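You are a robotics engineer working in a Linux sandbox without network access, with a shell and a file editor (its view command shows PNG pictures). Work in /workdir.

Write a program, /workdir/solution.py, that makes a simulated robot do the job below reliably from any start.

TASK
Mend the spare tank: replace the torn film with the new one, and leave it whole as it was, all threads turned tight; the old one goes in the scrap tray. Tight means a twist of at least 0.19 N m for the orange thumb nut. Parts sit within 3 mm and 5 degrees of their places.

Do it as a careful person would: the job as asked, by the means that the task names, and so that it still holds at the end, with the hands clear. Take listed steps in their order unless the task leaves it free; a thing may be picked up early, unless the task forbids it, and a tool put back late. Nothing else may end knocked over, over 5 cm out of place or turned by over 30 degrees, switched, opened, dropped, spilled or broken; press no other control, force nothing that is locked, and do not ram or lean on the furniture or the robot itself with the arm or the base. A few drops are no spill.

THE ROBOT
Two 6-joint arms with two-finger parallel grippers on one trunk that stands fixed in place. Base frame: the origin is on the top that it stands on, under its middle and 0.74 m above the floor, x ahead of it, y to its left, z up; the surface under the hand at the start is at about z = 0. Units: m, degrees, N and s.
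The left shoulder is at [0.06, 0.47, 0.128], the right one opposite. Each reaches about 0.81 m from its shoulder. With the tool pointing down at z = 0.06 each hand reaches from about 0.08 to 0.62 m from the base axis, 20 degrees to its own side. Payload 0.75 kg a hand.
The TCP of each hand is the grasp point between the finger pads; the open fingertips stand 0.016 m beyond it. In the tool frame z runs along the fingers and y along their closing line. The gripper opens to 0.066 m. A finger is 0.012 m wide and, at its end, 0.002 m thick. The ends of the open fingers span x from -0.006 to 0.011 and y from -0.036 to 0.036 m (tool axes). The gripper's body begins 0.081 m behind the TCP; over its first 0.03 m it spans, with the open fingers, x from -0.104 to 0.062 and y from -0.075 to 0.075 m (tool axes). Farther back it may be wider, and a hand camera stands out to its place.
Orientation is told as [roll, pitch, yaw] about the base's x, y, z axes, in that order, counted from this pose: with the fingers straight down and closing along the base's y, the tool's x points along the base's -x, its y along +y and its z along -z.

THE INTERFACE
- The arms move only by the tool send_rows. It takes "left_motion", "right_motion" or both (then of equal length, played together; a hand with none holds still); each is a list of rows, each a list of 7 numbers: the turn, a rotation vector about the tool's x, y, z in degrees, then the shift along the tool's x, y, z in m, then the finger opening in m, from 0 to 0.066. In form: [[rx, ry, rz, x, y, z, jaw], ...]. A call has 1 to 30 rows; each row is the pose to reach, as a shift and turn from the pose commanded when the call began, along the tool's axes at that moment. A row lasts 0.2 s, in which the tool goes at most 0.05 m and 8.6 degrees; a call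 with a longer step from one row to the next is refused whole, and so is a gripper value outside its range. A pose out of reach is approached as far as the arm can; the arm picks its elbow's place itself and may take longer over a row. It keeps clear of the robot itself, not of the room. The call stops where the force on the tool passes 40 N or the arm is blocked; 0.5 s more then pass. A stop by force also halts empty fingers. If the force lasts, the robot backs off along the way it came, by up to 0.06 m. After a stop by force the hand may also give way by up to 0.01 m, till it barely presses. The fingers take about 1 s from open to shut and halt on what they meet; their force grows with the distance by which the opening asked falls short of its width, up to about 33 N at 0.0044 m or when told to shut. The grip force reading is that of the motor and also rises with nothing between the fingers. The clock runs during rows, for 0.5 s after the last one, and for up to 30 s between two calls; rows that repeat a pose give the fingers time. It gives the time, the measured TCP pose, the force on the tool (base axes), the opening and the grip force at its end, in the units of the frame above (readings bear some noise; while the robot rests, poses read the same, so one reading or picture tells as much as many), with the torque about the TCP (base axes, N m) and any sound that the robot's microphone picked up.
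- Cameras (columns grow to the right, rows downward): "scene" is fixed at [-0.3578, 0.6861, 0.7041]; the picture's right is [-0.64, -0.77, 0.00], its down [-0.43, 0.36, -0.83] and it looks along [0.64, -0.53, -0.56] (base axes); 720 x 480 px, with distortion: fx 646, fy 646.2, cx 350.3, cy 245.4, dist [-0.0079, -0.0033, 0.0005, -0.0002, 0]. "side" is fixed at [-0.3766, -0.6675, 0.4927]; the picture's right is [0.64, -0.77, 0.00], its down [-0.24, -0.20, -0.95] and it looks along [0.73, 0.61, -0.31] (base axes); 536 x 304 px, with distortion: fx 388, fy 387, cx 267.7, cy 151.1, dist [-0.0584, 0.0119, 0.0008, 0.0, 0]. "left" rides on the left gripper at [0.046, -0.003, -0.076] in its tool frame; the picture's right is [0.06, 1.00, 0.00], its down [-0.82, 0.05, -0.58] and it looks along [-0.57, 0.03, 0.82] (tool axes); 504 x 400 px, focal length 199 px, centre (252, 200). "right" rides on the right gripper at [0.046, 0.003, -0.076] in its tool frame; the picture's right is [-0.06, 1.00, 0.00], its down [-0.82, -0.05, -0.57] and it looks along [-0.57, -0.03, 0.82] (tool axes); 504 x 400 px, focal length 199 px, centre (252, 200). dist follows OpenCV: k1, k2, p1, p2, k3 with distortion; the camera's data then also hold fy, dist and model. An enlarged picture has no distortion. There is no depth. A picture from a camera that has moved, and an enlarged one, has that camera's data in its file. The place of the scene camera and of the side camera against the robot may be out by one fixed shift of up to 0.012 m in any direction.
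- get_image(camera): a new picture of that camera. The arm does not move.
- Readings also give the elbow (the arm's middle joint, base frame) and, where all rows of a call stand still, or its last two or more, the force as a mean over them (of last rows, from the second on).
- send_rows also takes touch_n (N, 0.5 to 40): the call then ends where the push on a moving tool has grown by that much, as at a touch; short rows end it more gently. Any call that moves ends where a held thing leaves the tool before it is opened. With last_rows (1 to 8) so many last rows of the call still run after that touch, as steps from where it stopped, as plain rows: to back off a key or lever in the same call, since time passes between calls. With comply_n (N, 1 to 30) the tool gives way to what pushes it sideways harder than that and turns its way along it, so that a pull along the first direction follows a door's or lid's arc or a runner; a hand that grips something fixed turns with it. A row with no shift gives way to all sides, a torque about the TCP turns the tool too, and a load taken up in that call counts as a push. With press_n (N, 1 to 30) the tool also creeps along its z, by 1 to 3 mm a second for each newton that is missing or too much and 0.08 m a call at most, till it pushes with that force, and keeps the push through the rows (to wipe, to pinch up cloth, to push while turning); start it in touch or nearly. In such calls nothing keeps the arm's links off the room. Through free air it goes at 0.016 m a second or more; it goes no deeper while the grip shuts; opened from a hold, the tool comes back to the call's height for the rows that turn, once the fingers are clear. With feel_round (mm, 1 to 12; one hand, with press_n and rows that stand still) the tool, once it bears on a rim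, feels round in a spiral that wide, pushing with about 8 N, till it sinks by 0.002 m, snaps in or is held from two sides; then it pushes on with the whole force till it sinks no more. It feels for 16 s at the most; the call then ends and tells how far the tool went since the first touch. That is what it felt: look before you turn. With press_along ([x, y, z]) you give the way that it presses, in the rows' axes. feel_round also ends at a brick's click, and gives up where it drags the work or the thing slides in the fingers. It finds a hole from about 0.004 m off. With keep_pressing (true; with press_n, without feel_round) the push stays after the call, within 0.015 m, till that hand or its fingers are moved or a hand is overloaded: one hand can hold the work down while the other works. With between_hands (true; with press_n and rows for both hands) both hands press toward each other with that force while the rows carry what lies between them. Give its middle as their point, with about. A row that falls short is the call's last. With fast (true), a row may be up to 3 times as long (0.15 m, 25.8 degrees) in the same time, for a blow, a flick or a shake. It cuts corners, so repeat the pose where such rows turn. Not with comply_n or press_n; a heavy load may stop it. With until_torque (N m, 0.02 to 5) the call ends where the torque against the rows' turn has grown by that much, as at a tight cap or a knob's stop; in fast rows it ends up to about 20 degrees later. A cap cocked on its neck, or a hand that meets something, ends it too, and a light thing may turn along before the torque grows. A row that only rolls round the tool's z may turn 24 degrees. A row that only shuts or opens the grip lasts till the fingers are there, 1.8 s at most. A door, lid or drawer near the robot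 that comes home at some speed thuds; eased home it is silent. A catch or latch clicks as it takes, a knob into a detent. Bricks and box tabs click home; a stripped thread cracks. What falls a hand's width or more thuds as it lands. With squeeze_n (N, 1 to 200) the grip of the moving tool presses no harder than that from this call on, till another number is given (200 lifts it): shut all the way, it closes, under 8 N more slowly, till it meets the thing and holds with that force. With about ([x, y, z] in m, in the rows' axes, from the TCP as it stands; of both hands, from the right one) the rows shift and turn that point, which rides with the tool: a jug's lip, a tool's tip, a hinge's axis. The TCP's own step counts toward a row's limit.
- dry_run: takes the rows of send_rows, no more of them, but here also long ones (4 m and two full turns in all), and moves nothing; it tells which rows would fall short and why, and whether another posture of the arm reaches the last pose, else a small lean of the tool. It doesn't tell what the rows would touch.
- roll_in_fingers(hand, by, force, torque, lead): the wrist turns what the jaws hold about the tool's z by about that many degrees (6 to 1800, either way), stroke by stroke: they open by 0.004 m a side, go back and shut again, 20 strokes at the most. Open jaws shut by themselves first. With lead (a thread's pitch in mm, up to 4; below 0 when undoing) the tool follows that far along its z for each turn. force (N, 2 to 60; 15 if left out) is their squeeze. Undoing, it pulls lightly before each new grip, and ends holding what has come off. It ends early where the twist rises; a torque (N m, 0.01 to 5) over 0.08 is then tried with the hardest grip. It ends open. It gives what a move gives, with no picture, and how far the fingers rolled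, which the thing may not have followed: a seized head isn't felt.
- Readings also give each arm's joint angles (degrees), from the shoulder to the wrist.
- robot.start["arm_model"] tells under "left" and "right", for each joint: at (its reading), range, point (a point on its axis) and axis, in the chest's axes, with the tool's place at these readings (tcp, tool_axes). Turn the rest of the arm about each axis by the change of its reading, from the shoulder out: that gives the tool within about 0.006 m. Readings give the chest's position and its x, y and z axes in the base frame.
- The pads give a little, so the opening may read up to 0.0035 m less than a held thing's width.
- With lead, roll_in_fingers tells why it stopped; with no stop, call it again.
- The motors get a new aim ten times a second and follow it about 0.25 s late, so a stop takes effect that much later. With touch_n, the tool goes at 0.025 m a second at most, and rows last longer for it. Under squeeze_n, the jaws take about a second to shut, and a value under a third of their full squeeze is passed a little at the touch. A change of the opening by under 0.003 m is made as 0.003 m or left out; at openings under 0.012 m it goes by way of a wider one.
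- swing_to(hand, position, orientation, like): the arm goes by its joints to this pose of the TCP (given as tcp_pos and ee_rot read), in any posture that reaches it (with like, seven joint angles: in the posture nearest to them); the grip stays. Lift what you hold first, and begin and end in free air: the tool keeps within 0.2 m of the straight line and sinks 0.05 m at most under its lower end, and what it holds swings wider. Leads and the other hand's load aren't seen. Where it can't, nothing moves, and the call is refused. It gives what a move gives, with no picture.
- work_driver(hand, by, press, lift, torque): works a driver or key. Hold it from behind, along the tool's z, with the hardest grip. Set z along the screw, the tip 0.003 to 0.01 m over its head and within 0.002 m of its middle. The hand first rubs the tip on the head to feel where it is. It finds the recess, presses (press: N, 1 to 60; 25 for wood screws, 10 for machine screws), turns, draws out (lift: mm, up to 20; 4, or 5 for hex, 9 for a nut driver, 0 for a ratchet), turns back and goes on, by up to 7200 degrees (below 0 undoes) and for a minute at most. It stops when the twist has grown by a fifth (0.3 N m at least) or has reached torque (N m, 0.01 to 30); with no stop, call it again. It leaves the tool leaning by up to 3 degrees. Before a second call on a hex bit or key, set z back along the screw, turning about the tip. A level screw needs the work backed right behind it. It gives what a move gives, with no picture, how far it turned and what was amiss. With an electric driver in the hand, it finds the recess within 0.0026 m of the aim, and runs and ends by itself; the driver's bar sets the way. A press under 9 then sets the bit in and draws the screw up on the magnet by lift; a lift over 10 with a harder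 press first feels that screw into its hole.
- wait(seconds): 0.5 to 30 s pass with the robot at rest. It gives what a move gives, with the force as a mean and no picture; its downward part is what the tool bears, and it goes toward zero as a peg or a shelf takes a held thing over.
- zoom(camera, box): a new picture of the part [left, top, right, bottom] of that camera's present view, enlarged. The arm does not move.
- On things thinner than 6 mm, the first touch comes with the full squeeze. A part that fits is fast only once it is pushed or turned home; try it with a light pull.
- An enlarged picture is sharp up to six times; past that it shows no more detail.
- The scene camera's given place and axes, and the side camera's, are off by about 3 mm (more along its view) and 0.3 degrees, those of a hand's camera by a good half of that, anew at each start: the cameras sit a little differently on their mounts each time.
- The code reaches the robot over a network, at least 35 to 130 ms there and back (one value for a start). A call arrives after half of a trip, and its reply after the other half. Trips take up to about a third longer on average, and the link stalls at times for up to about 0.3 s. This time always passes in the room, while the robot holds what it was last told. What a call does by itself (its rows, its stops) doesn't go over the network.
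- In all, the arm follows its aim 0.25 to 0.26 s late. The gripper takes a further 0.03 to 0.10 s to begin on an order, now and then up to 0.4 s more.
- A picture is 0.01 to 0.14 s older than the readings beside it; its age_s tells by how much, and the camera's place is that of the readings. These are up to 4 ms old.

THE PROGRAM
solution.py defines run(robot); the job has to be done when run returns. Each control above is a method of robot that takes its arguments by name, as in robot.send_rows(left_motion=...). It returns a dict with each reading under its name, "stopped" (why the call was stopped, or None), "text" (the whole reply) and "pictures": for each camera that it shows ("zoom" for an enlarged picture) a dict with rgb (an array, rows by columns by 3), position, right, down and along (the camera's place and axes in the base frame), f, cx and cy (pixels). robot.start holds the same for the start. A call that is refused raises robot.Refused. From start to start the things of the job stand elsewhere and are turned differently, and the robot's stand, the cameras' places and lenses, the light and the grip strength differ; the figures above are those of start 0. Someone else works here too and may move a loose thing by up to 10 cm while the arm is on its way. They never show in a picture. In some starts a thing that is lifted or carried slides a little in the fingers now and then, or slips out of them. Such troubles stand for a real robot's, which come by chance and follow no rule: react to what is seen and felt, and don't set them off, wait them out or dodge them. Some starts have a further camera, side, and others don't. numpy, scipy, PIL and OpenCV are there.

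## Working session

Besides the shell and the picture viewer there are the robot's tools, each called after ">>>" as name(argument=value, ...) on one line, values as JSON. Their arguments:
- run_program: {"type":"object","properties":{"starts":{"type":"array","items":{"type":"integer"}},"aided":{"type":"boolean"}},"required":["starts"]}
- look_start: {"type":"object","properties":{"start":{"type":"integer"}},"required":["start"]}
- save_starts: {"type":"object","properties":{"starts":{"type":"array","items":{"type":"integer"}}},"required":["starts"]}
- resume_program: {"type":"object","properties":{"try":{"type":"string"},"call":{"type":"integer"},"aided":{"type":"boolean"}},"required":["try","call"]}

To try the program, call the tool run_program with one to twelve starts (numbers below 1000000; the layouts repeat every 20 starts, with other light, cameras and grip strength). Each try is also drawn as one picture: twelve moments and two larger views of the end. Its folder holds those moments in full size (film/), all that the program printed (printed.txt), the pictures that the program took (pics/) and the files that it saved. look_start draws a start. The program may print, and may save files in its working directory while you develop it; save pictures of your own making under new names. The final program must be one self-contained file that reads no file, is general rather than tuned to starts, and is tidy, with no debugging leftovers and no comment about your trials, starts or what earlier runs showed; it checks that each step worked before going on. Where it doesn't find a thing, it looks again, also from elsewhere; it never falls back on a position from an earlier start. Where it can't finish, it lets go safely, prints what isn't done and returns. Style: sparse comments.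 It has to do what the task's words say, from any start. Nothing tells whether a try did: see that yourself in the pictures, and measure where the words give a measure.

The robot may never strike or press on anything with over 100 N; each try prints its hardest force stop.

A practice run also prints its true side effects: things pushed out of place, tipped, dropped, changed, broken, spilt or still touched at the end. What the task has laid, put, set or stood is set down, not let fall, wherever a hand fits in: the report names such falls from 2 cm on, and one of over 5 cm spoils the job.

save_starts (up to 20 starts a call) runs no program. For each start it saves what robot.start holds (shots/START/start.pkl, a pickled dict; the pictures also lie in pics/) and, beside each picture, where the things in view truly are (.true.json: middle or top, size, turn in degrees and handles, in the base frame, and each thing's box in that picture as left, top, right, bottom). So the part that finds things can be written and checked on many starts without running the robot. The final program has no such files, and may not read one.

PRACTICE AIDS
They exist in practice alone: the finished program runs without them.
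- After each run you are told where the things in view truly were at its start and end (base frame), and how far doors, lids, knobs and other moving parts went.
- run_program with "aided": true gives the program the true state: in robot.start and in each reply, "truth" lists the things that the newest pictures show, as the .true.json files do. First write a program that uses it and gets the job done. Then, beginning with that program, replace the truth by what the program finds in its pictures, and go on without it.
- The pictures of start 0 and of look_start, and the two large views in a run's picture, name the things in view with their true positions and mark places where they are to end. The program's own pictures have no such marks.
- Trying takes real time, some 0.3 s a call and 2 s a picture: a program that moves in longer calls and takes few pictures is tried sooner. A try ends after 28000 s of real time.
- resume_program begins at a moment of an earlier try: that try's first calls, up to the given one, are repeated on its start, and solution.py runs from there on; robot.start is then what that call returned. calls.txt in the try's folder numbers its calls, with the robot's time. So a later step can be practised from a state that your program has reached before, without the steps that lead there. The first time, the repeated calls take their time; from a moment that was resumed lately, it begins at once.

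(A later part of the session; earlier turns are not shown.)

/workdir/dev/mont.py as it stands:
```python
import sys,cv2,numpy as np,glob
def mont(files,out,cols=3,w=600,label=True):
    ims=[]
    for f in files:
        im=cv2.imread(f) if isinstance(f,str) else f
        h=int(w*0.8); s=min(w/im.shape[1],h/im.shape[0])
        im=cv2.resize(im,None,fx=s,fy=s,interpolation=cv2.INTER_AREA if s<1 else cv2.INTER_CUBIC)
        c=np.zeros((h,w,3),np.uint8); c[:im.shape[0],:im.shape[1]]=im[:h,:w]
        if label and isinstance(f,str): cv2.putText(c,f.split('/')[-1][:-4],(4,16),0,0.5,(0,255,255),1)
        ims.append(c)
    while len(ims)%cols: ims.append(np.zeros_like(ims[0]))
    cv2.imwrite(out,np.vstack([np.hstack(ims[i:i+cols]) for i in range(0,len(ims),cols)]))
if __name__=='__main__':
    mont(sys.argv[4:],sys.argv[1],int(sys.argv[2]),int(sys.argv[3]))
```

```bash
cd /workdir; cat dev/room.py dev/bench.py
```

```text
# ---------------------------------------------------------------- room to move


def ring(low, high, z):
    """Points round a level rectangle."""
    xs, ys = (np.linspace(a, b, 2 + int((b - a) / 0.025)) for a, b in zip(low[:2], high[:2]))
    return np.array([(x, y, z) for x in xs for y in ys if x in xs[[0, -1]] or y in ys[[0, -1]]])


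GRIPPER = np.vstack([ring((-x0, -y), (x1, y), z) for x0, x1, y, z in (
    (0.007, 0.011, 0.022, 0.016), (0.03, 0.03, 0.056, -0.05), (0.025, 0.025, 0.075, -0.07), (0, 0.062, 0.013, -0.065),
    (0, 0.062, 0.013, -0.1), (0.104, 0, 0.032, -0.09), (0.104, 0, 0.032, -0.13), (0.035, 0.035, 0.035, -0.2))])
# The robot's own camera pole and arm bases, as capsules: two ends and a radius.
CAPSULES = [((0.004, 0, 0.09), (-0.18, 0, 0.6), 0.019), ((0, 0, 0), (0, 0, 0.075), 0.036), ((0, 0, 0), (0, 0, 0.025), 0.055),
            ((0.06, 0.47, 0), (0.06, 0.47, 0.15), 0.07), ((0.06, -0.47, 0), (0.06, -0.47, 0.15), 0.07)]
PLAN = level_grid((0.3, 0.0), (0.55, 0.75))


class Room:
    """What stands higher than the hands travel, and where the table is bare."""

    def __init__(self):
        self.leaflet, self.wall = None, np.inf
        self.bare = np.zeros(PLAN.shape[:2], np.uint8)

    def add_table(self, view):
        bare = np.uint8(cv2.blur(view.colour_at(PLAN, TABLE), (3, 3)) > 0.5)
        self.bare |= cv2.erode(bare, np.ones((3, 3), np.uint8))

    def clearance(self, arm, poses, load=None):
        """For each pose, how near (m) the gripper and its load (a shape and its pose in the tool) come to anything."""
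        points = GRIPPER
        if load:
            low, high = load[0].bounds()
            points = np.vstack([points, apply(load[1], ring(low, high, 0)), apply(load[1], ring(low, high, high[2]))])
        poses = np.asarray(poses)
        P = np.einsum('mij,nj->mni', poses[:, :3, :3], points) + poses[:, None, :3, 3]
        gaps = [self.wall - P[..., 0]]
        for a, b, radius in CAPSULES:
            along, Q = np.subtract(b, a), P - arm.shift - a
            gaps.append(np.linalg.norm(Q - np.clip(Q @ along / (along @ along), 0, 1)[..., None] * along, axis=-1) - radius)
        if self.leaflet:
            Q, (low, high) = apply(inv(self.leaflet.T), P), LEAFLET.bounds()
            top = apply(self.leaflet.T, high)[2]
            gaps.append(np.max([Q[..., 2], np.abs(Q[..., 1]) - high[1], P[..., 2] - top], axis=0))
        return np.min(gaps, axis=(0, 2))

    def ease(self, arm, poses, load=None):
        """The least margin (m) that these poses leave, in room and in reach."""
        return min(self.clearance(arm, poses, load).min(), *(arm.spare(T) for T in poses))

    def route(self, arm, goal):
        """The poses to pass on a short, clear way to the goal; None if there is none."""
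        load, start = arm.held and (arm.held.shape, arm.hold), arm.T
        wanted = min(0.03, self.clearance(arm, [start, goal], load).min() - 0.002)
        ways = [[goal]]
        for share in (0.5, 0.0, 1.0):
            half = arm.blend(start, goal, share)
            for dx, dy in np.mgrid[-0.24:0.25:0.04, -0.24:0.25:0.04].reshape(2, -1).T:
                via = pose((start[:3, 3] + goal[:3, 3]) / 2 + (dx, dy, 0), half[:3, :3])
                ways.append([via, goal])
        ways += [[raised(start, h - start[2, 3]), raised(goal, h - goal[2, 3]), goal] for h in (0.2, 0.3)]
        ways.sort(key=lambda way: np.linalg.norm(np.diff([T[:3, 3] for T in [start] + way], axis=0), axis=1).sum()
                  + 0.01 * len(way))
        best, margin = None, min(0.005, wanted)
        for way in ways:
            if all(arm.spare(T) > 0.01 for T in way[:-1]):
                poses = [T for A, B in zip([start] + way, way) for T in arm.between(A, B, 0.02, 10)]
                gap = self.clearance(arm, poses, load).min()
                if gap >= wanted:
                    return way
                if gap > margin:
                    best, margin = way, gap
        return best

    def places(self, shape, taken, margin):
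        """Points on the bare table with room for the shape, beside the (shape, pose) bodies that have theirs."""
        bare = self.bare.copy()
        for other, T in taken:
            corners = (apply(T, ring(*other.bounds(), 0))[:, :2] - PLAN[0, 0, :2]) / CELL
            cv2.fillConvexPoly(bare, cv2.convexHull(np.int32(np.round(corners))), 0)
        size = 2 * np.int32((shape.bounds()[1][1::-1] + margin) / CELL) + 1
        return PLAN[::2, ::2][cv2.erode(bare, np.ones(size, np.uint8), borderValue=0)[::2, ::2] > 0]


# ---------------------------------------------------------------- seeing and getting about

HOVER = 0.092
SEATED = (0.7, 0.7, 0.1, 0.05, 0.05, 0.4)
LYING = (4, 4, 0.5, 0.3, 0.3, 3)
STUDS = np.array([(sx * 0.0485, sy * 0.0755, 0.0) for sx, sy in CORNERS])


class Failure(Exception):
    """A step could not be done."""


class Astray(Failure):
    """A thing is not where it was thought to be, in the hand or on the table."""


class Bench:
    """The things and where they are; the stops that hold the tank are the landmark for all cameras."""

    def __init__(self, robot):
        self.arms = [Arm(robot, 'left'), Arm(robot, 'right')]
        self.cameras = [Camera(robot, name) for name in ('scene', 'side') if name in robot.start['pictures']]
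        self.room, self.ready = Room(), []
        self.stops = Part('stops', STOPS, np.eye(4))
        self.plate = Part('plate', PLATE, np.eye(4), (0.5, 0.5, 0.02, 0.02, 0.02, 0.3))
        self.old = Part('torn film', OLD_FILM, flat(0, 0, 0.008), SEATED)
        self.gasket = Part('gasket', GASKET, flat(0, 0, 0.012), SEATED)
        self.rim = Part('rim', RIM, flat(0, 0, 0.015), SEATED)
        self.nuts = [Part('nut', NUT, flat(x, y, 0.035), (0.5, 0.5, 0.2, 0.1, 0.1, 0.1)) for x, y, _ in STUDS]
        self.new, self.tray = Part('new film', NEW_FILM, np.eye(4)), Part('tray', TRAY, np.eye(4))
        self.tank = [self.stops, self.plate, self.old, self.gasket, self.rim, *self.nuts]
        self.loose = []

    def nearest(self, T):
        return min(self.arms, key=lambda arm: norm(T[:2, 3] - arm.chain.points[0, :2]))

    def check(self, arm, stopped):
        if arm.held and arm.opening < GRIPS[arm.held.shape].width - 0.005:
            raise Astray(f'the {arm.held.name} slipped out of the fingers')
        if stopped:
            raise Failure(f'the {arm.side} arm was stopped: {stopped}')

    def travel(self, arm, goal, jaw=None):
        if arm.T[2, 3] < min(HOVER, goal[2, 3]) - 0.01:
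            self.check(arm, arm.move(raised(arm.T, HOVER - arm.T[2, 3]), step=0.015))
        way = self.room.route(arm, goal)
        if not way:
            raise Failure(f'the {arm.side} arm has no clear way')
        for T in way:
            self.check(arm, arm.move(T, jaw))

    def park(self, arm):
        goal = down(0.2, arm.sign * 0.35, 0.23)
        if arm.miss(goal) > 0.03:
            self.travel(arm, goal)

    def use(self, arm):
        """Clear the other arm away; a hand's first look is at the tank, which shows how far its readings are off."""
        self.park(self.arms[arm is self.arms[0]])
        if arm not in self.ready:
            self.ready.append(arm)
            for height in (0.2, 0.13):
                self.travel(arm, self.stops.T @ down(0.01, arm.sign * 0.07, height), WIDE)
                if not self.sight(arm, *self.tank):
                    raise Failure(f'the {arm.side} hand does not see the tank')
            if not arm.calibrated:
                arm.calibrate()

    def sight(self, arm, *sought, box=None):
        """Look with the hand's camera and fit all that it should see; tells whether the sought things show there."""
        view, first = arm.look(box), {}
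        parts = self.tank + [p for p in self.loose if p in sought or p is arm.held or norm((p.T - sought[0].T)[:3, 3]) < 0.08]
        if arm.held:
            axes = block_diag(arm.T[:3, :3], arm.T[:3, :3])
            arm.held.cov = axes @ np.diag(np.square(GRIPS[arm.held.shape].play)) @ axes.T
        mover = arm if sought[0] in self.tank else sought[0]
        distance = norm(view.eye - sought[0].T[:3, 3])
        doubt = np.sqrt(np.diag(arm.cov + sought[0].cov))
        span = min(0.045, 2.5 * np.hypot(doubt[:2].max() / 1000, np.radians(doubt[3:5].max()) * distance))
        if span > 0.004 and mover is not arm.held:
            yaws = np.arange(-3, 4) * min(3.0, doubt[5])
            first = {mover: search(view, parts, [p for p in sought if p is not arm.held], span, max(0.002, span / 12), yaws)}
        fit = Fit([view], parts, (6, 4, 2, 1, 1) if first or arm.held else (3, 2, 1, 1), arm, first)
        seen = fit.count(*sought) >= 20 and fit.share(*sought) > 0.45
        if seen:
            fit.accept()
        return seen

    def lookouts(self, near):
        """Pictures from above the table, the nearest to the given pose first."""
        poses = [down(x, y, 0.29) for x in (0.36, 0.2) for y in (-0.45, -0.2, 0.2, 0.45)]
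        poses += [down(0.06, s * 0.24, 0.29, -s * 90) for s in (-1, 1)] + [down(0.44, s * 0.35, 0.27) for s in (-1, 1)]
        for T in sorted(poses, key=lambda T: norm((T - near)[:2, 3])):
            arm = self.nearest(T)
            if not any(a.held for a in self.arms) and self.room.ease(arm, [T]) > 0.01:
                self.park(self.arms[arm is self.arms[0]])
                self.travel(arm, T, WIDE)
                yield arm.look()

    def survey(self):
        """Find the tank, the leaflet and the bare table."""
        for arm in self.arms:
            x, y, z = arm.T[:3, 3]
            self.check(arm, arm.move(down(min(x, 0.2), y, max(z, 0.25))))
            self.park(arm)
            arm.calibrate()
        views = {camera: [camera.first, camera.look()] for camera in self.cameras}
        fixed = [view for pair in views.values() for view in pair]
        bodies = [(p.shape, p.T) for p in self.tank]
        for view in chain(fixed, self.lookouts(flat(0.25, 0))):
            score, T = spot([view], bodies, [ORANGE, RED, YELLOW], (0.25, 0), (0.3, 0.35), range(-30, 31, 6), 1)[0]
            if score > 0.42:
                break
        else:
            raise Failure('the tank was not found')
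        arm = self.nearest(T)
        self.shift(T)
        arm.cov[:2, :2], arm.cov[5, 5] = np.eye(2) * 300, 16
        self.use(arm)
        back = flat(*-arm.shift[:2])
        self.shift(back)
        arm.correct(back)
        for camera, pair in views.items():
            fit = Fit(pair[:1], self.tank, (8, 4, 3), camera, {camera: search(pair[0], self.tank, self.tank, 0.04, 0.003)})
            if fit.share(*self.tank) > 0.4:
                camera.correct(inv(fit.motion(-1)))
                for view in pair:
                    view.move(camera.motion)
        for view in fixed:
            self.room.add_table(view)
        self.find_leaflet(fixed)

    def shift(self, motion):
        for part in self.tank:
            part.T = motion @ part.T

    def find_leaflet(self, views):
        more = self.lookouts(self.stops.T @ flat(0.2, 0))
        for _ in range(4):
            score, T = spot(views, [(LEAFLET_FOOT, np.eye(4))], [WHITE], (0.4, 0), (0.25, 0.3), range(-20, 21, 2), 1, True)[0]
            trials = [Part('leaflet', LEAFLET, T @ flat(0, dy) @ LEAFLET_SLOPE, (15, 25, 0.1, 0.1, 0.1, 3))
                      for dy in (0, -0.04, 0.04, -0.08, 0.08)]
            fit = max((Fit(views, [trial], (25, 12, 6, 3)) for trial in trials), key=lambda fit: fit.matched[0])
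            if score > 0.3 and fit.share(*fit.parts) > 0.35:
                leaflet = fit.parts[0]
                leaflet.T = fit.motion(0) @ leaflet.T
                self.room.leaflet = leaflet
                self.room.wall = max(leaflet.T[0, 3] + 0.2, PLAN[0, :, 0][self.room.bare.sum(0) > 25].max(initial=0) + 0.01)
                return
            views = views + list(islice(more, 2))

    def candidates(self, view, part, near, within):
        """Places in the picture that may be the part, each with the share of its edges that fit there."""
        for thing in (self.room.leaflet, *(arm.held for arm in self.arms)):
            if thing:
                view.hide(thing.shape, thing.T)
        colour = COLOURS[part.shape]
        yaws = [0] if part.shape is NUT else range(-90, 90, 6)
        found = []
        for score, T in spot([view], [(part.shape, np.eye(4))], [colour], near, within, yaws, 3, colour >= BLACK):
            twins = [p for p in self.tank + self.loose if p.shape is part.shape and p is not part]
            if score > (0.6 if colour >= BLACK else 0.2) and all(norm((p.T - T)[:2, 3]) > 0.02 for p in twins):
                trial = Part(part.name, part.shape, T, (10, 10, 5, 2, 2, 4))
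                fit = Fit([view], [trial], (15, 8, 4, 2))
                found.append((fit.share(trial) * min(1, fit.count(trial) / 25), fit.motion(0) @ T))
        return found

    def find(self, part):
        """Look for a loose thing, in the fixed cameras and then from above, and make sure of it from close by."""
        known = part in self.loose
        near, within = (part.T[:2, 3], (0.2, 0.2)) if known else ((0.25, 0), (0.4, 0.68))
        at_hand = [camera.look() for camera in self.cameras] + [arm.look() for arm in self.arms]
        tried = []
        for views in chain([at_hand], ([view] for view in self.lookouts(part.T))):
            found = [c for view in views for c in self.candidates(view, part, near, within)]
            for share, T in sorted(found, key=lambda c: -c[0])[:3]:
                if share > 0.15 and all(norm((T - other)[:2, 3]) > 0.04 for other in tried):
                    tried.append(T)
                    if self.confirm(part, T):
                        self.loose += [part] * (not known)
                        return
        raise Failure(f'the {part.name} was not found')

    def confirm(self, part, T):
        arm = next((arm for arm in self.arms if arm.held), self.nearest(T))
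        load = arm.held and (arm.held.shape, arm.hold)
        height = 0.12 if part.shape is NUT or load else 0.23
        poses = [down(*T[:2, 3], z, yaw_of(T) + yaw) for z in (height, 0.29) for yaw in (0, 180, 90, -90)]
        goal = next((P for P in poses if self.room.ease(arm, [P], load) > 0.015), None)
        if goal is None:
            return False
        self.use(arm)
        self.travel(arm, goal, None if load else WIDE)
        view = arm.look()
        if not load:
            self.room.add_table(view)
        share, T = max(self.candidates(view, part, T[:2, 3], (0.12, 0.12)), key=lambda c: c[0], default=(0, T))
        if share > 0.5:
            part.set(T @ flat(0, 0, 0, 180 * (abs(wrap(yaw_of(T) - yaw_of(part.T))) > 90)), (3, 3, 3, 1.5, 1.5, 2))
        return share > 0.5
```

```bash
cd /workdir; cat dev/job.py dev/debug.py dev/tools.py
```

```text
# ---------------------------------------------------------------- the job


class Job(Bench):
    def lower(self, arm, goal, slack=0.003):
        """Go down feeling the way; tells whether the tool came within `slack` of the goal's height."""
        for _ in range(3):
            height = arm.T[2, 3]
            stopped = arm.move(goal, step=0.004, touch_n=5)
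            self.check(arm, None)
            if arm.T[2, 3] - goal[2, 3] < (slack if stopped else 0.001) or height - arm.T[2, 3] < 0.0007:
                break
        return arm.T[2, 3] - goal[2, 3] < slack

    def approach(self, arm, part, hold):
        """Bring the open fingers round a thing, looking again on the way."""
        sought = [part] + [p for p in self.tank if part in self.tank and p is not part]
        self.use(arm)
        self.travel(arm, raised(part.T @ hold, max(0.045, HOVER - (part.T @ hold)[2, 3])), GRIPS[part.shape].jaw)
        for _ in range(4):
            if not self.sight(arm, *sought):
                raise Astray(f'the {part.name} is not where it was')
            if arm.miss(raised(part.T @ hold, 0.026)) < 0.0015:
                break
            self.check(arm, arm.settle(raised(part.T @ hold, 0.026), 0.001, step=0.015))
        if not self.lower(arm, part.T @ hold):
            raise Astray(f'the fingers do not get round the {part.name}')
        if arm.miss(part.T @ hold) > 0.0012:
            arm.move(part.T @ hold)

    def grasp(self, arm, part):
        arm.grip(0.0)
        if abs(arm.opening - GRIPS[part.shape].width) > 0.003:
            raise Astray(f'the fingers missed the {part.name}')
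        arm.held, arm.hold = part, inv(arm.T) @ part.T
        if part in self.tank:
            self.tank.remove(part)
            self.loose.append(part)

    def lift(self, arm, by):
        """Straight up and slowly, so that the thing comes clear of the studs, then see how it hangs."""
        goal = raised(arm.T, by)
        self.check(arm, arm.move(goal, step=0.003, touch_n=8))
        self.sight(arm, arm.held)

    def release(self, arm):
        part, arm.held = arm.held, None
        arm.grip(GRIPS[part.shape].jaw)
        self.check(arm, arm.move(raised(arm.T, 0.035), step=0.012))

    def holds(self, part, goals, arms):
        """The easiest way to take a thing from where it is to one of the goals: arm, hold and goal."""
        ways = []
        for arm, hold, goal in product(arms, GRIPS[part.shape].holds, goals):
            poses = [raised(T @ hold, up) for T in (part.T, goal) for up in (0, 0.06)]
            ways.append((min(0.04, self.room.ease(arm, poses)) + 0.05 * arm.spare(poses[2]), arm, hold, goal))
        return max(ways, key=lambda way: way[0])

    def place_for(self, part, arm, shape, taken=()):
        """A bare place on the table near the tank, where the arm can set the part down and fetch it again."""
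        taken = [(p.shape, p.T) for p in self.tank + self.loose] + [(KEEP_CLEAR, self.stops.T), *taken]
        near = self.stops.T @ flat(-0.1, arm.sign * 0.2)
        for view in chain([None], self.lookouts(near)):
            if view:
                self.room.add_table(view)
            for margin in (0.035, 0.022):
                points = self.room.places(shape, taken, margin)
                for point in points[np.argsort(np.linalg.norm(points - part.T[:3, 3], axis=1))][:600:3]:
                    goal = pose(point, self.stops.T[:3, :3])
                    there = Part(part.name, part.shape, goal)
                    if norm(point - self.stops.T[:3, 3]) < 0.42 and self.holds(there, [goal], [arm])[0] > 0.04:
                        return goal
        raise Failure(f'there is no room for the {part.name}')

    def set_down(self, arm, goal):
        part = arm.held
        self.travel(arm, raised(goal @ inv(arm.hold), max(0.045, HOVER - (goal @ inv(arm.hold))[2, 3])))
        self.sight(arm, part)
        self.check(arm, arm.settle(raised(goal @ inv(arm.hold), 0.012), 0.002, step=0.015))
        if not self.lower(arm, raised(goal @ inv(arm.hold), -0.003), 0.008):
            raise Failure(f'something is in the way of the {part.name}')
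        self.release(arm)
        part.set(goal, LYING)
        if not self.sight(arm, part):
            raise Astray(f'the {part.name} is not where it was set down')

    def strokes(self, arm, nut):
        """The lowest yaw and the width of the widest clear turn of the hand on a nut."""
        yaws = arm.heading(nut.T) + np.arange(-160, 161, 5)
        gaps = self.room.clearance(arm, [down(*nut.T[:2, 3], 0.054, yaw) for yaw in yaws])
        for least in (0.012, 0.008, 0.005, 0.002):
            clear = np.flatnonzero(gaps > least)
            run = max(np.split(clear, np.flatnonzero(np.diff(clear) > 1) + 1), key=len)
            width = min(240, 5 * (len(run) - 1))
            if width >= 80:
                return yaws[run].mean() - width / 2, width
        raise Failure('there is no room to turn a nut')

    def unscrew(self, arm, nut):
        low, width = self.strokes(arm, nut)
        nut.T = flat(*nut.T[:3, 3])
        hold = down(0, 0, 0.019, low)
        self.approach(arm, nut, hold)
        for _ in range(int(np.ceil(6.8 * 360 / (width - 12)))):
            self.check(arm, arm.spin(nut.T @ hold, [(width, 0.0), (-width, 0.034)]))
            nut.T[2, 3] = min(0.041, nut.T[2, 3] + (width - 12) / 360e3)
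        nut.loosen((0.3, 0.3, 2, 0, 0, 0))
        self.sight(arm, nut, box=(168, 100, 336, 233))
        L('NUT height', nut.T[2, 3])
        self.grasp(arm, nut)
        self.lift(arm, 0.022)

    def take_apart(self):
        arm = self.nearest(self.stops.T @ flat(0, 0.1))
        self.find(self.new)
        aside = self.place_for(self.rim, arm, GASKET)
        order = sorted(self.nuts, key=lambda nut: self.nearest(nut.T).sign)
        for nut in order:
            hand = self.nearest(nut.T)
            place = self.place_for(nut, hand, NUT, [(GASKET, aside)])
            self.unscrew(hand, nut)
            self.set_down(hand, place)
        for part, goal in ((self.rim, lambda: aside), (self.gasket, lambda: self.rim.T @ flat(0, 0, 0.02))):
            _, arm, hold, goal = self.holds(part, [goal()], [arm])
            self.approach(arm, part, hold)
            self.grasp(arm, part)
            self.lift(arm, 0.055)
            self.set_down(arm, goal)
        self.find(self.tray)
        T = flat(*self.tray.T[:2, 3], 0.004, yaw_of(self.tray.T))
        _, arm, hold, goal = self.holds(self.old, [T, T @ flat(0, 0, 0, 180)], self.arms)
        self.approach(arm, self.old, hold)
        self.grasp(arm, self.old)
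        self.lift(arm, 0.06)
        self.set_down(arm, goal @ flat(0, -0.008 * np.sign(hold[1, 3])))

    def offset(self, part, goal):
        """How far each of the part's holes is from where it lies at the goal."""
        return apply(part.T, STUDS) - apply(goal, STUDS)

    def lay(self, arm, height, yaw):
        """Bring the held part's holes over the studs and let it down."""
        part = arm.held

        def over(z):
            return self.plate.T @ flat(0, 0, z, yaw)

        self.travel(arm, over(0.07) @ inv(arm.hold) @ flat(-0.03, 0))
        self.sight(arm, *self.tank, part)
        for _ in range(4):
            for _ in range(4):
                self.check(arm, arm.settle(over(0.054) @ inv(arm.hold), 0.0005, step=0.015))
                self.sight(arm, *self.tank, part)
                L('OFFSET', self.offset(part, over(0.054)).ravel() * 1000)
                if np.abs(self.offset(part, over(0.054))[:, :2]).max() < 0.0007:
                    break
            self.lower(arm, over(0.037) @ inv(arm.hold))
            self.sight(arm, *self.tank, part)
            L('OFFSET down', self.offset(part, over(0.037)).ravel() * 1000)
            if apply(part.T, STUDS)[:, 2].max() < 0.044:
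                break
        else:
            raise Failure(f'the {part.name} does not go over the studs')
        self.lower(arm, over(height - 0.002) @ inv(arm.hold))
        self.release(arm)
        self.loose.remove(part)
        self.tank.append(part)
        part.set(over(height), (0.7, 0.7, 2, 1, 1, 0.4))
        self.sight(arm, *self.tank)
        L('SEATED', self.offset(part, over(height)).ravel() * 1000)
        part.set(flat(*part.T[:2, 3], height, yaw_of(part.T)), SEATED)

    def put_together(self):
        for part, height, yaws in ((self.new, 0.008, (0, 180)), (self.gasket, 0.012, (0,)), (self.rim, 0.015, (0,))):
            _, arm, hold, goal = self.holds(part, [self.plate.T @ flat(0, 0, height, yaw) for yaw in yaws], self.arms)
            self.use(arm)
            self.plate.loosen((0.5, 0.5, 0, 0, 0, 0.3))
            self.travel(arm, self.stops.T @ down(0, arm.sign * 0.03, 0.12, -90 * arm.sign), WIDE)
            self.sight(arm, *self.tank)
            part.loosen((3, 3, 0, 0, 0, 2))
            self.approach(arm, part, hold)
            self.grasp(arm, part)
            self.lift(arm, 0.025)
            self.lay(arm, height, 180 * (abs(wrap(yaw_of(inv(self.plate.T) @ goal))) > 90))


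def run(robot):
    job = Job(robot)
    job.survey()
    job.take_apart()
    job.put_together()


# ======== development hooks ========
import re, pickle, os, time, traceback, inspect
np.set_printoptions(precision=4, suppress=True, linewidth=170)
_LOG = []
_state = dict(n=0, fits=0, t=0, truth={})
def L(*a):
    with open('log.txt', 'a') as f: print(re.sub(r' +', ' ', ' '.join(map(str, ('[%d %.0fs]' % (_state['n'], _state['t']), *a)))).replace('[ ', '[').replace(', ', ' '), file=f)
def P6(T): return '(%.1f %.1f %.1f|%.1f %.1f %.1f)' % (*(T[:3, 3] * 1000), *Rotation.from_matrix(T[:3, :3] if T[2, 2] > 0 else T[:3, :3] @ DOWN).as_euler('xyz', degrees=True))
def draw(view, bodies, s=1.5, edges=None):
    im = cv2.resize(np.clip(view.rgb * 1.2, 0, 255).astype(np.uint8)[..., ::-1], None, fx=s, fy=s, interpolation=cv2.INTER_CUBIC)
    cs, _ = cv2.findContours(cv2.resize(view.hidden, None, fx=s, fy=s, interpolation=cv2.INTER_NEAREST), cv2.RETR_LIST, cv2.CHAIN_APPROX_NONE)
    cv2.drawContours(im, cs, -1, (255, 255, 0), 1)
    if not bodies: return im
    P, N, a, b, o = (edges or outline)(view, bodies)
    if len(P) == 0: return im
    px = view.project(P); tol = max(1, .4e-3 * view.f / np.median(view.depth(P))); seen, q = find_edges(view, P, N, a, b, round(2 * tol))
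    for p, e, qq in zip(px, seen, q):
        cv2.circle(im, tuple(((p + .5) * s * 16 - 8).astype(int)), 16, (0, 255, 0) if qq > .25 and norm(p - e) < tol else (255, 0, 255), -1, cv2.LINE_AA, 4)
    return im
_Fit = Fit
_FITS = []
_view_init = View.__init__
def _vi(self, picture): _view_init(self, picture); self.call = _state['n']
View.__init__ = _vi
class Fit(_Fit):
    def __init__(self, views, parts, *a, **kw):
        _Fit.__init__(self, views, parts, *a, **kw)
        if 'edges' not in kw and getattr(views[0], 'call', None):
            v = views[0]; names = {id(s): n for n, s in globals().items() if isinstance(s, Shape)}
            _FITS.append(dict(call=v.call, eye=v.eye, axes=v.axes, hidden=cv2.imencode('.png', v.hidden)[1], parts=[(p.name, names[id(p.shape)], p.T.copy(), p.cov.copy(), h) for p, h in zip(self.parts, self.held)], arm=self.arm and (self.arm.T, self.arm.cov), reaches=a[0], first={self.movers.index(k): M for k, M in (a[2] if len(a) > 2 else {}).items()}, x=self.x, matched=self.matched, expected=self.expected, who=inspect.stack(0)[1].function))
        _state['fits'] += 1
        who = '<'.join(f.function for f in inspect.stack(0)[1:3])
        name = 'f%04d_%03d' % (_state['n'], _state['fits'])
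        L('fit', name, who, ' '.join('%s %d/%d' % (p.name[:4], m, e) + (' ' + P6(self.motion(i) @ p.T) if e and (np.abs(self.x[i]).max() > .25 or self.held[i]) else '') for i, (p, m, e) in enumerate(zip(self.parts, self.matched, self.expected)) if e), 'arm', self.x[-1].round(2) if self.arm else '')
        if DRAW:
            ims = [draw(v, [(p.shape, self.apparent(i) @ p.T) for i, p in enumerate(self.parts)], edges=kw.get('edges')) for v in views]
            h = max(i.shape[0] for i in ims)
            cv2.imwrite(name + '.jpg', np.hstack([cv2.copyMakeBorder(i, 0, h - i.shape[0], 0, 0, cv2.BORDER_CONSTANT) for i in ims]), [cv2.IMWRITE_JPEG_QUALITY, 85])
DRAW = False
def _enc(o):
    out = {k: v for k, v in o.items() if k != 'pictures'}
    out['pictures'] = {c: dict(p, rgb=cv2.imencode('.png', p['rgb'])[1]) for c, p in o.get('pictures', {}).items()}
    return out
def _dec(o):
    return dict(o, pictures={c: dict(p, rgb=cv2.imdecode(p['rgb'], 1)) for c, p in o['pictures'].items()})
def _truth(o):
    new = {}
    for t in o.get('truth') or []: new.setdefault(t['name'], []).append(t)
    for n, ts in new.items():
        text = ' '.join('(%.0f %.0f %.0f y%.0f t%.0f)' % (*(np.array(t['centre']) * 1000), t['yaw'], t['tilt']) for t in ts if 'centre' in t)
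        if text != _state['truth'].get(n, (0, 0))[1]: L('   TRUTH', n, text)
        _state['truth'][n] = ts, text
class _Spy:
    def __init__(self, robot):
        self._r = robot; self.start = robot.start; self.Refused = robot.Refused; self._old = []
        if RESUME:
            old, start = pickle.load(open('/workdir/runs/%s/log.pkl' % RESUME[0], 'rb'))
            self._old = old[:RESUME[1]]; self.start = _dec(start)
            if len(RESUME) > 2:
                _LOG.extend(self._old); _state['n'] = len(self._old)
                self.start = dict(self.start, **{k: v for k, v in robot.start.items() if k.startswith(('left', 'right', 'truth'))})
    def __getattr__(self, name):
        def call(**kw):
            global DRAW
            _state['n'] += 1
            DRAW = _state['n'] >= len(self._old) or DRAW_ALL
            if _state['n'] <= len(self._old):
                oname, okw, o = self._old[_state['n'] - 1]
                assert oname == name and ('left_motion' in kw) == ('left_motion' in okw), ('replay diverged', _state['n'], name, oname)
                o = _dec(o); kw = okw
            else:
                try: o = getattr(self._r, name)(**kw)
                except self._r.Refused as e:
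                    L('REFUSED', name, str(e)[:300], kw); raise
            _state['t'] = o.get('time_s', _state['t'])
            _LOG.append((name, kw, _enc(o)))
            if name not in ('get_image', 'zoom'):
                side = kw.get('hand') or ('left' if 'left_motion' in kw else 'right')
                extra = [l for l in o['text'].split('\n') if not l.startswith(('left', 'right', 'chest', 'time_s'))]
                opts = {k: v for k, v in kw.items() if not k.endswith('_motion') and k != 'hand'}
                if side + '_tcp_pos' in o:
                    L(name[:4], side[0], len(kw.get(side + '_motion', [])), opts or '', (np.array(o[side + '_tcp_pos']) * 1000).round(1), o[side + '_ee_rot'], 'F', o[side + '_ft_force'], 'Tz', o[side + '_wrist_torque'][2], 'op %.1f' % (o[side + '_opening'] * 1000), o[side + '_grip_force'], (o['stopped'] or '')[:70], ' | '.join(extra), '<'.join([f.function for f in inspect.stack(0)[2:7] if f.function not in ('follow', 'move')][:2]))
                else: L(name, o['text'][:300])
            _truth(o)
            return o
        return call
def truth(name): return _state['truth'][name][0]
_run = run
def run(robot):
    spy = _Spy(robot)
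    _truth(spy.start)
    t0 = time.time()
    try: _run(spy)
    except Exception:
        L(traceback.format_exc()); raise
    finally:
        L('real time %.0f, cpu %.0f' % (time.time() - t0, time.process_time()))
        pickle.dump((_LOG, _enc(spy.start)), open('log.pkl', 'wb')); pickle.dump(_FITS, open('fits.pkl', 'wb'))
DRAW_ALL = False
import json,sys,os,glob,pickle
sys.path.insert(0,'/workdir/dev')
for _f in('vision','parts','hand'): exec(open('/workdir/dev/%s.py'%_f).read())
from mont import mont
np.set_printoptions(precision=3,suppress=True,linewidth=170)
def P6(T): return '(%.1f %.1f %.1f | %.2f %.2f %.2f)' % (*(T[:3, 3] * 1000), *Rotation.from_matrix(T[:3, :3] if T[2, 2] > 0 else T[:3, :3] @ DOWN).as_euler('xyz', degrees=True))
def draw(view,parts,s=2,edges=outline):
    im=cv2.resize(np.clip(view.rgb*1.2,0,255).astype(np.uint8)[...,::-1],None,fx=s,fy=s,interpolation=cv2.INTER_CUBIC)
    cs,_=cv2.findContours(cv2.resize(view.hidden,None,fx=s,fy=s,interpolation=cv2.INTER_NEAREST),cv2.RETR_LIST,cv2.CHAIN_APPROX_NONE)
    cv2.drawContours(im,cs,-1,(255,255,0),1)
    if not parts: return im
    P,N,a,b,o=edges(view,[(p.shape,p.T) for p in parts])
    if len(P)==0: return im
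    px=view.project(P); tol=max(1,.4e-3*view.f/np.median(view.depth(P))); seen,q=find_edges(view,P,N,a,b,round(2*tol))
    for p,e,qq in zip(px,seen,q):
        cv2.circle(im,tuple(((p+.5)*s*16-8).astype(int)),20,(0,255,0) if qq>.25 and norm(p-e)<tol else (255,0,255),-1,cv2.LINE_AA,4)
    return im
MOUNT={'right':pose([.046,.003,-.076],Rotation.from_matrix(np.array([[-.0595,.9982,0],[-.8165,-.0487,-.575],[-.574,-.034,.818]]).T).as_matrix()),
'left':pose([.046,-.003,-.076],Rotation.from_matrix(np.array([[.0595,.9982,0],[-.8165,.0487,-.575],[-.574,.034,.818]]).T).as_matrix())}
def tcp(o,side): return pose(o[side+'_tcp_pos'],turn(*o[side+'_ee_rot'])@DOWN)
def hview(pic,T,mount,opening=None):
    v=View(pic); C=T@mount; v.eye=C[:3,3]; v.axes=C[:3,:3].T
    if opening is not None: hide_fingers(v,T,opening)
    return v
class Cam:
    held=None
    def __init__(s,T,doubt): s.T=T; s.cov=np.diag(np.square(doubt,dtype=float))
    def correct(s,M): s.T=M@s.T
def truths(i):
    T={}
    for f in glob.glob(f'/workdir/shots/{i}/pics/*.true.json'):
        d=json.load(open(f)); d=d if isinstance(d,list) else d.get('things',d)
        for t in d: T.setdefault(t['name'],t)
    return T
class Run:
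    def __init__(s,name): s.log,s.start=pickle.load(open('/workdir/runs/%s/log.pkl'%name,'rb'))
    def view(s,n):
        name,kw,o=s.log[n-1]; p=list(o['pictures'].values())[0]; p=dict(p,rgb=cv2.imdecode(p['rgb'],1)); side=kw['camera']
        if side not in('left','right'): return View(p),None
        r=[e[2] for e in s.log[:n] if side+'_tcp_pos' in e[2]][-1]; T=tcp(r,side)
        return hview(p,T,MOUNT[side],r[side+'_opening']),T
def allviews():
    """(label, truths, {name: View})"""
    for i in range(20):
        s=pickle.load(open(f'/workdir/shots/{i}/start.pkl','rb'))
        yield i,truths(i),{c:View(p) for c,p in s['pictures'].items() if c in('scene','side')}
    for d in sorted(glob.glob('/workdir/runs/009_start*')):
        i=int(d.split('start')[1]); R=Run(d.split('/')[-1])
        V={c:View(dict(p,rgb=cv2.imdecode(p['rgb'],1))) for c,p in R.start['pictures'].items() if c in('scene','side')}
        for n,(name,kw,o) in enumerate(R.log):
            if name=='get_image': V[kw['camera']+str(n+1)]=R.view(n+1)[0]
        yield i,truths(i%20),V
STUDS=np.array([[sx*.0485,sy*.0755,0] for sx,sy in CORNERS])
```

```bash
cd /workdir/runs; ls; grep -n "NUT height" 012_*/log.txt; echo; tail -n 32 012_start59/log.txt | cut -c1-330
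```

```text
002_start0
003_start0
004_start0
005_start0
005_start1
006_start0
007_start0
008_start0
009_start20
009_start21
009_start22
009_start23
009_start24
009_start25
009_start26
009_start27
009_start28
009_start29
010_start40
010_start46
011_start46
012_start40
012_start46
012_start53
012_start59
012_start40/log.txt:73:[41 105s] NUT height 0.04061831521891134
012_start46/log.txt:165:[63 147s] NUT height 0.040396670058394785
012_start46/log.txt:232:[95 236s] NUT height 0.04069095998609173
012_start46/log.txt:287:[129 337s] NUT height 0.041077580400017764
012_start46/log.txt:346:[160 426s] NUT height 0.04075323023340293
012_start53/log.txt:76:[44 118s] NUT height 0.04087806936456924
012_start53/log.txt:140:[77 214s] NUT height 0.04053836374167548
012_start53/log.txt:194:[110 311s] NUT height 0.040754181000185456
012_start53/log.txt:246:[143 405s] NUT height 0.040823024423196234
012_start59/log.txt:83:[37 98s] NUT height 0.04051783114436312
012_start59/log.txt:135:[67 187s] NUT height 0.04059593060809512
012_start59/log.txt:187:[102 289s] NUT height 0.040462147489465666
012_start59/log.txt:247:[135 382s] NUT height 0.040247685093581474

[148 401s] fit f0148_046 sight<approach stop 132/136 plat 68/93 torn 53/63 gask 37/44 rim 178/354 arm [-0.02 -2.16 0.44 0.44 -0.04 -0.59]
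[149 403s] send l 5 [292.3 40.1 62.3] [-2.7 0.4 -87.1] F [-0.1 0.4 0.8] Tz 0.05 op 29.8 0.0 settle<approach
[150 404s] send l 3 [291.8 41. 60.1] [-2.9 0.8 -87.1] F [-0.4 1.7 0.8] Tz 0.01 op 29.8 0.1 settle<approach
[151 406s] send l 3 [292.2 39.7 60.5] [-2.6 0.4 -87.2] F [2.2 -3.4 -1.0] Tz 0.02 op 29.8 0.1 settle<approach
[152 406s] fit f0152_047 sight<approach stop 88/96 plat 55/70 torn 60/97 gask 60/66 rim 176/285 arm [0.43 0.48 -0.35 -0.11 -0.06 0.25]
[153 409s] send l 9 {'touch_n': 5} [294.3 40. 36.1] [-2.6 0.1 -87.0] F [0.5 -0.7 1.2] Tz 0.03 op 29.8 0.0 lower<approach
[154 410s] send l 3 {'touch_n': 5} [292.7 41.5 33.3] [-2.7 0.4 -86.9] F [0.4 -1.3 0.1] Tz -0.02 op 29.8 0.0 lower<approach
[155 411s] send l 3 [292.5 41.1 33.2] [-2.5 0.5 -86.9] F [-1.4 3.3 0.2] Tz -0.04 op 29.8 0.1 approach<take_apart
[156 412s] send l 2 [293.1 41.2 33. ] [-2.3 0.5 -86.8] F [-0.9 3.7 -0.1] Tz -0.04 op 14.6 32.9 grip<grasp
[157 414s] send l 21 {'touch_n': 8} [292. 41.9 37.8] [-2.6 1.0 -86.8] F [1.5 -0.9 -1.8] Tz -0.03 op 14.6 32.7 stopped in row 7 (left hand): the force on the tool changed by as much stopped in row 7 (left hand): the force on the tool changed by as much as was asked; the commanded pose now lies on the row's line as far along as th
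[157 414s] TRUTH red gasket (338 12 21 y-90 t0)
[157 414s] TRUTH black tank rim (339 11 28 y-90 t2)
[157 414s] TRUTH torn film (338 12 18 y-90 t0)
[157 414s] TRUTH steel bottom plate (339 11 24 y-90 t0)
[157 414s] Traceback (most recent call last):
 File "solution.py" line 1327 in run
 try: _run(spy)
 ~~~~^^^^^
 File "solution.py" line 1231 in run
 job.take_apart()
 ~~~~~~~~~~~~~~^^
 File "solution.py" line 1168 in take_apart
 self.lift(arm 0.055)
 ~~~~~~~~~^^^^^^^^^^^^
 File "solution.py" line 1084 in lift
 self.check(arm arm.move(goal step=0.003 touch_n=8))
 ~~~~~~~~~~^^^^^^^^^^^^^^^^^^^^^^^^^^^^^^^^^^^^^^^^^^^^
 File "solution.py" line 880 in check
 raise Failure(f'the {arm.side} arm was stopped: {stopped}')
<run_path>.Failure: the left arm was stopped: stopped in row 7 (left hand): the force on the tool changed by as much as was asked; the commanded pose now lies on the row's line as far along as the tool got

[157 414s] real time 494 cpu 16
```

```bash
cd /workdir/runs; grep -v Traceback 012_start46/log.txt | tail -n 36 | head -n 22| cut -c1-330; grep "TRUTH.*nut" 012_start46/log.txt | cut -c1-200 | tail -12; ls 012_start46 | tail -20
```

```text
[162 431s] send l 10 {'touch_n': 8} [87.5 138. 87.3] [1.9 -2.2 158.1] F [-1.0 0.3 -1.7] Tz -0.02 op 25.1 32.9 lift<unscrew
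[162 431s] TRUTH orange thumb nut (90 136 72 y-129 t0) (191 -114 8 y172 t0) (187 232 8 y-136 t0) (316 -271 8 y-126 t0)
[163 431s] fit f0163_044 sight<lift stop 50/64 torn 27/34 gask 33/47 rim 49/105 nut 31/34 (88.8 137.4 63.8|-0.3 0.1 -0.1) arm [-0.26 -0.17 -0.22 0.02 -0.07 -0.19]
[164 433s] send l 6 [92.7 232.5 97.7] [2.0 -2.1 158.1] F [0.1 -2.1 0.1] Tz 0.0 op 25.1 32.5 travel<set_down
[164 433s] TRUTH orange thumb nut (96 231 83 y-129 t0) (191 -114 8 y172 t0) (187 232 8 y-136 t0) (316 -271 8 y-126 t0)
[165 433s] fit f0165_045 sight<set_down stop 49/61 plat 20/32 torn 19/36 gask 14/53 rim 31/72 nut 34/36 (93.9 232.0 73.9|-0.6 0.0 0.1) arm [-0.46 0.54 -0.38 -0.05 -0.07 -0.14]
[166 435s] send l 7 [87.7 233.5 33.1] [0.9 -2.5 157.6] F [-0.2 -0.8 1.3] Tz 0.01 op 25.1 32.9 settle<set_down
[166 435s] TRUTH orange thumb nut (91 233 19 y-130 t1) (191 -114 8 y172 t0) (187 232 8 y-136 t0) (316 -271 8 y-126 t0)
[167 436s] send l 3 [90.4 233. 36.9] [1.8 -2.3 157.9] F [-0.3 -2.1 -0.2] Tz 0.0 op 25.1 32.9 settle<set_down
[167 436s] TRUTH orange thumb nut (93 232 22 y-130 t0) (191 -114 8 y172 t0) (187 232 8 y-136 t0) (316 -271 8 y-126 t0)
[168 438s] send l 7 {'touch_n': 5} [89.3 233.9 22.1] [1.2 -2.3 157.4] F [-0.1 -0.7 1.6] Tz 0.03 op 25.1 33.0 stopped in row 6 (left hand): the force on the tool changed by as much stopped in row 6 (left hand): the force on the tool changed by as much as was asked; the commanded pose now lies on the row's line as far along as the
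[168 438s] TRUTH orange thumb nut (92 233 8 y-130 t1) (191 -114 8 y172 t0) (187 232 8 y-136 t0) (316 -271 8 y-126 t0)
[169 439s] send l 2 [89.3 233.9 22.1] [1.2 -2.3 157.4] F [0.4 -0.3 -0.2] Tz 0.05 op 40.2 0.0 grip<release
[169 439s] TRUTH orange thumb nut (92 233 8 y-130 t0) (191 -114 8 y172 t0) (187 232 8 y-136 t0) (316 -271 8 y-126 t0)
[170 441s] send l 6 [90.1 230.4 61.3] [2.2 -1.8 157.7] F [-0.6 -0.4 -1.6] Tz -0.04 op 40.2 0.0 release<set_down
[171 441s] fit f0171_046 sight<set_down stop 37/74 plat 18/35 torn 15/28 gask 31/40 rim 19/57 nut 44/54 (90.8 234.4 0.1|-0.0 -0.0 -0.0) arm [-0.25 -1.32 -0.92 0.11 0.07 0.16]
[172 443s] send l 5 [90.4 230.3 94.6] [2.2 -1.7 157.7] F [-0.2 0.2 -1.6] Tz -0.03 op 40.2 0.0 travel<approach
[173 448s] send l 24 [185.8 87.9 92.3] [-2.4 -0.4 -86.9] F [-1.2 3.6 -0.5] Tz -0.03 op 30.0 0.0 travel<approach
[174 448s] fit f0174_047 sight<approach stop 67/103 plat 67/93 torn 16/32 gask 39/68 rim 157/346 arm [2.12 -0.36 0.99 -0.59 0.07 -0.39]
[175 450s] send l 4 [186.8 85.6 65.3] [-2.3 -0.8 -86.9] F [-0.6 0.4 1.4] Tz 0.0 op 30.0 0.0 settle<approach
[176 452s] send l 3 [186.4 86.8 65.4] [-2.5 -1.2 -87.0] F [1.1 -2.8 0.0] Tz 0.01 op 30.0 0.1 settle<approach
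[177 452s] fit f0177_048 sight<approach stop 36/74 plat 49/68 torn 8/67 gask 24/81 rim 140/327 arm [0.38 0.15 0.27 0.12 -0.11 0.16]
[155 403s] TRUTH orange thumb nut (91 136 47 y54 t0) (191 -114 8 y172 t0) (187 232 8 y-136 t0) (316 -271 8 y-126 t0)
[156 408s] TRUTH orange thumb nut (91 136 47 y-88 t0) (191 -114 8 y172 t0) (187 232 8 y-136 t0) (316 -271 8 y-126 t0)
[157 414s] TRUTH orange thumb nut (91 136 48 y138 t0) (191 -114 8 y172 t0) (187 232 8 y-136 t0) (316 -271 8 y-126 t0)
[158 420s] TRUTH orange thumb nut (91 136 48 y3 t0) (191 -114 8 y172 t0) (187 232 8 y-136 t0) (316 -271 8 y-126 t0)
[159 426s] TRUTH orange thumb nut (91 136 48 y-128 t0) (191 -114 8 y172 t0) (187 232 8 y-136 t0) (316 -271 8 y-126 t0)
[161 428s] TRUTH orange thumb nut (91 135 48 y-129 t0) (191 -114 8 y172 t0) (187 232 8 y-136 t0) (316 -271 8 y-126 t0)
[162 431s] TRUTH orange thumb nut (90 136 72 y-129 t0) (191 -114 8 y172 t0) (187 232 8 y-136 t0) (316 -271 8 y-126 t0)
[164 433s] TRUTH orange thumb nut (96 231 83 y-129 t0) (191 -114 8 y172 t0) (187 232 8 y-136 t0) (316 -271 8 y-126 t0)
[166 435s] TRUTH orange thumb nut (91 233 19 y-130 t1) (191 -114 8 y172 t0) (187 232 8 y-136 t0) (316 -271 8 y-126 t0)
[167 436s] TRUTH orange thumb nut (93 232 22 y-130 t0) (191 -114 8 y172 t0) (187 232 8 y-136 t0) (316 -271 8 y-126 t0)
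[168 438s] TRUTH orange thumb nut (92 233 8 y-130 t1) (191 -114 8 y172 t0) (187 232 8 y-136 t0) (316 -271 8 y-126 t0)
[169 439s] TRUTH orange thumb nut (92 233 8 y-130 t0) (191 -114 8 y172 t0) (187 232 8 y-136 t0) (316 -271 8 y-126 t0)
f0129_037.jpg
f0132_038.jpg
f0135_039.jpg
f0141_040.jpg
f0144_041.jpg
f0147_042.jpg
f0160_043.jpg
f0163_044.jpg
f0165_045.jpg
f0171_046.jpg
f0174_047.jpg
f0177_048.jpg
film
film.png
fits.pkl
log.pkl
log.txt
pics
printed.txt
solution.py
```

View /workdir/runs/012_start46/f0177_048.jpg

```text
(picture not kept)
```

```bash
cd /workdir/runs; grep "fit f.*set_down" 012_start46/log.txt | cut -c1-200; grep "TRUTH.*nut" 012_start46/log.txt | cut -c1-200 | awk 'NR%6==0' | head -20
```

```text
[69 155s] fit f0069_027 sight<set_down stop 45/51 torn 7/8 gask 5/8 rim 9/11 nut 16/17 nut 32/36 (186.8 -109.9 73.6|0.1 0.3 -0.0) arm [1.61 -0.04 -0. 0.06 -0.17 -0.06]
[75 162s] fit f0075_028 sight<set_down stop 36/36 nut 48/53 (188.7 -113.1 0.0|0.0 -0.0 0.0) arm [-0.02 -0.37 0.37 -0.01 -0.02 0.14]
[102 246s] fit f0102_033 sight<set_down nut 36/38 (317.3 -271.8 72.9|0.3 -0.3 -0.2) arm [0. 0. 0. 0. 0. 0.]
[108 254s] fit f0108_034 sight<set_down nut 47/53 (316.7 -271.9 0.0|-0.0 0.0 0.0) arm [0.74 0.08 1.77 -0.01 -0.04 0. ]
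[135 344s] fit f0135_039 sight<set_down stop 36/67 plat 9/29 torn 12/27 gask 12/109 rim 56/107 nut 36/38 (189.6 231.0 74.6|-0.7 -0.4 0.1) arm [-0.39 0.13 0.07 -0.13 -0.18 -0.2 ]
[141 353s] fit f0141_040 sight<set_down stop 33/83 plat 2/38 gask 17/101 rim 24/75 nut 43/53 (185.0 232.5 -0.0|-0.0 -0.0 -0.0) arm [0.64 -0.39 -0.26 -0. -0.1 0.2 ]
[165 433s] fit f0165_045 sight<set_down stop 49/61 plat 20/32 torn 19/36 gask 14/53 rim 31/72 nut 34/36 (93.9 232.0 73.9|-0.6 0.0 0.1) arm [-0.46 0.54 -0.38 -0.05 -0.07 -0.14]
[171 441s] fit f0171_046 sight<set_down stop 37/74 plat 18/35 torn 15/28 gask 31/40 rim 19/57 nut 44/54 (90.8 234.4 0.1|-0.0 -0.0 -0.0) arm [-0.25 -1.32 -0.92 0.11 0.07 0.16]
[33 59s] TRUTH orange thumb nut (91 135 42 y-90 t0) (91 -16 43 y-99 t0) (188 135 42 y-90 t0) (188 -16 42 y-90 t0)
[39 77s] TRUTH orange thumb nut (91 135 42 y-90 t0) (91 -16 45 y-33 t0) (188 135 42 y-90 t0) (188 -16 42 y-90 t0)
[45 95s] TRUTH orange thumb nut (91 135 42 y-90 t0) (92 -16 46 y26 t0) (188 135 42 y-90 t0) (189 -16 42 y-90 t0)
[51 112s] TRUTH orange thumb nut (91 135 42 y-90 t0) (92 -16 47 y84 t0) (188 135 42 y-90 t0) (189 -16 42 y-90 t0)
[57 131s] TRUTH orange thumb nut (91 135 42 y-90 t0) (92 -16 48 y151 t0) (188 135 42 y-90 t0) (189 -16 42 y-90 t0)
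[64 148s] TRUTH orange thumb nut (92 135 42 y-90 t0) (91 -16 48 y172 t0) (189 135 42 y-90 t0) (189 -16 42 y-90 t0)
[72 160s] TRUTH orange thumb nut (92 135 42 y-90 t0) (191 -114 8 y172 t0) (189 135 42 y-90 t0) (189 -16 42 y-90 t0)
[89 208s] TRUTH orange thumb nut (92 135 42 y-90 t0) (191 -114 8 y172 t0) (189 135 42 y-90 t0) (188 -16 46 y-167 t0)
[96 238s] TRUTH orange thumb nut (92 135 42 y-90 t0) (191 -114 8 y172 t0) (189 135 42 y-90 t0) (189 -15 48 y-127 t0)
[104 249s] TRUTH orange thumb nut (92 135 42 y-90 t0) (191 -114 8 y172 t0) (189 135 42 y-90 t0) (315 -272 19 y-127 t1)
[121 296s] TRUTH orange thumb nut (91 135 42 y-90 t0) (191 -114 8 y172 t0) (188 136 45 y101 t0) (316 -271 8 y-126 t0)
[127 331s] TRUTH orange thumb nut (91 135 42 y-90 t0) (191 -114 8 y172 t0) (188 136 48 y3 t0) (316 -271 8 y-126 t0)
[136 346s] TRUTH orange thumb nut (91 135 42 y-90 t0) (191 -114 8 y172 t0) (187 232 19 y-136 t1) (316 -271 8 y-126 t0)
[151 380s] TRUTH orange thumb nut (91 135 44 y-129 t0) (191 -114 8 y172 t0) (187 232 8 y-136 t0) (316 -271 8 y-126 t0)
[157 414s] TRUTH orange thumb nut (91 136 48 y138 t0) (191 -114 8 y172 t0) (187 232 8 y-136 t0) (316 -271 8 y-126 t0)
[166 435s] TRUTH orange thumb nut (91 233 19 y-130 t1) (191 -114 8 y172 t0) (187 232 8 y-136 t0) (316 -271 8 y-126 t0)
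```

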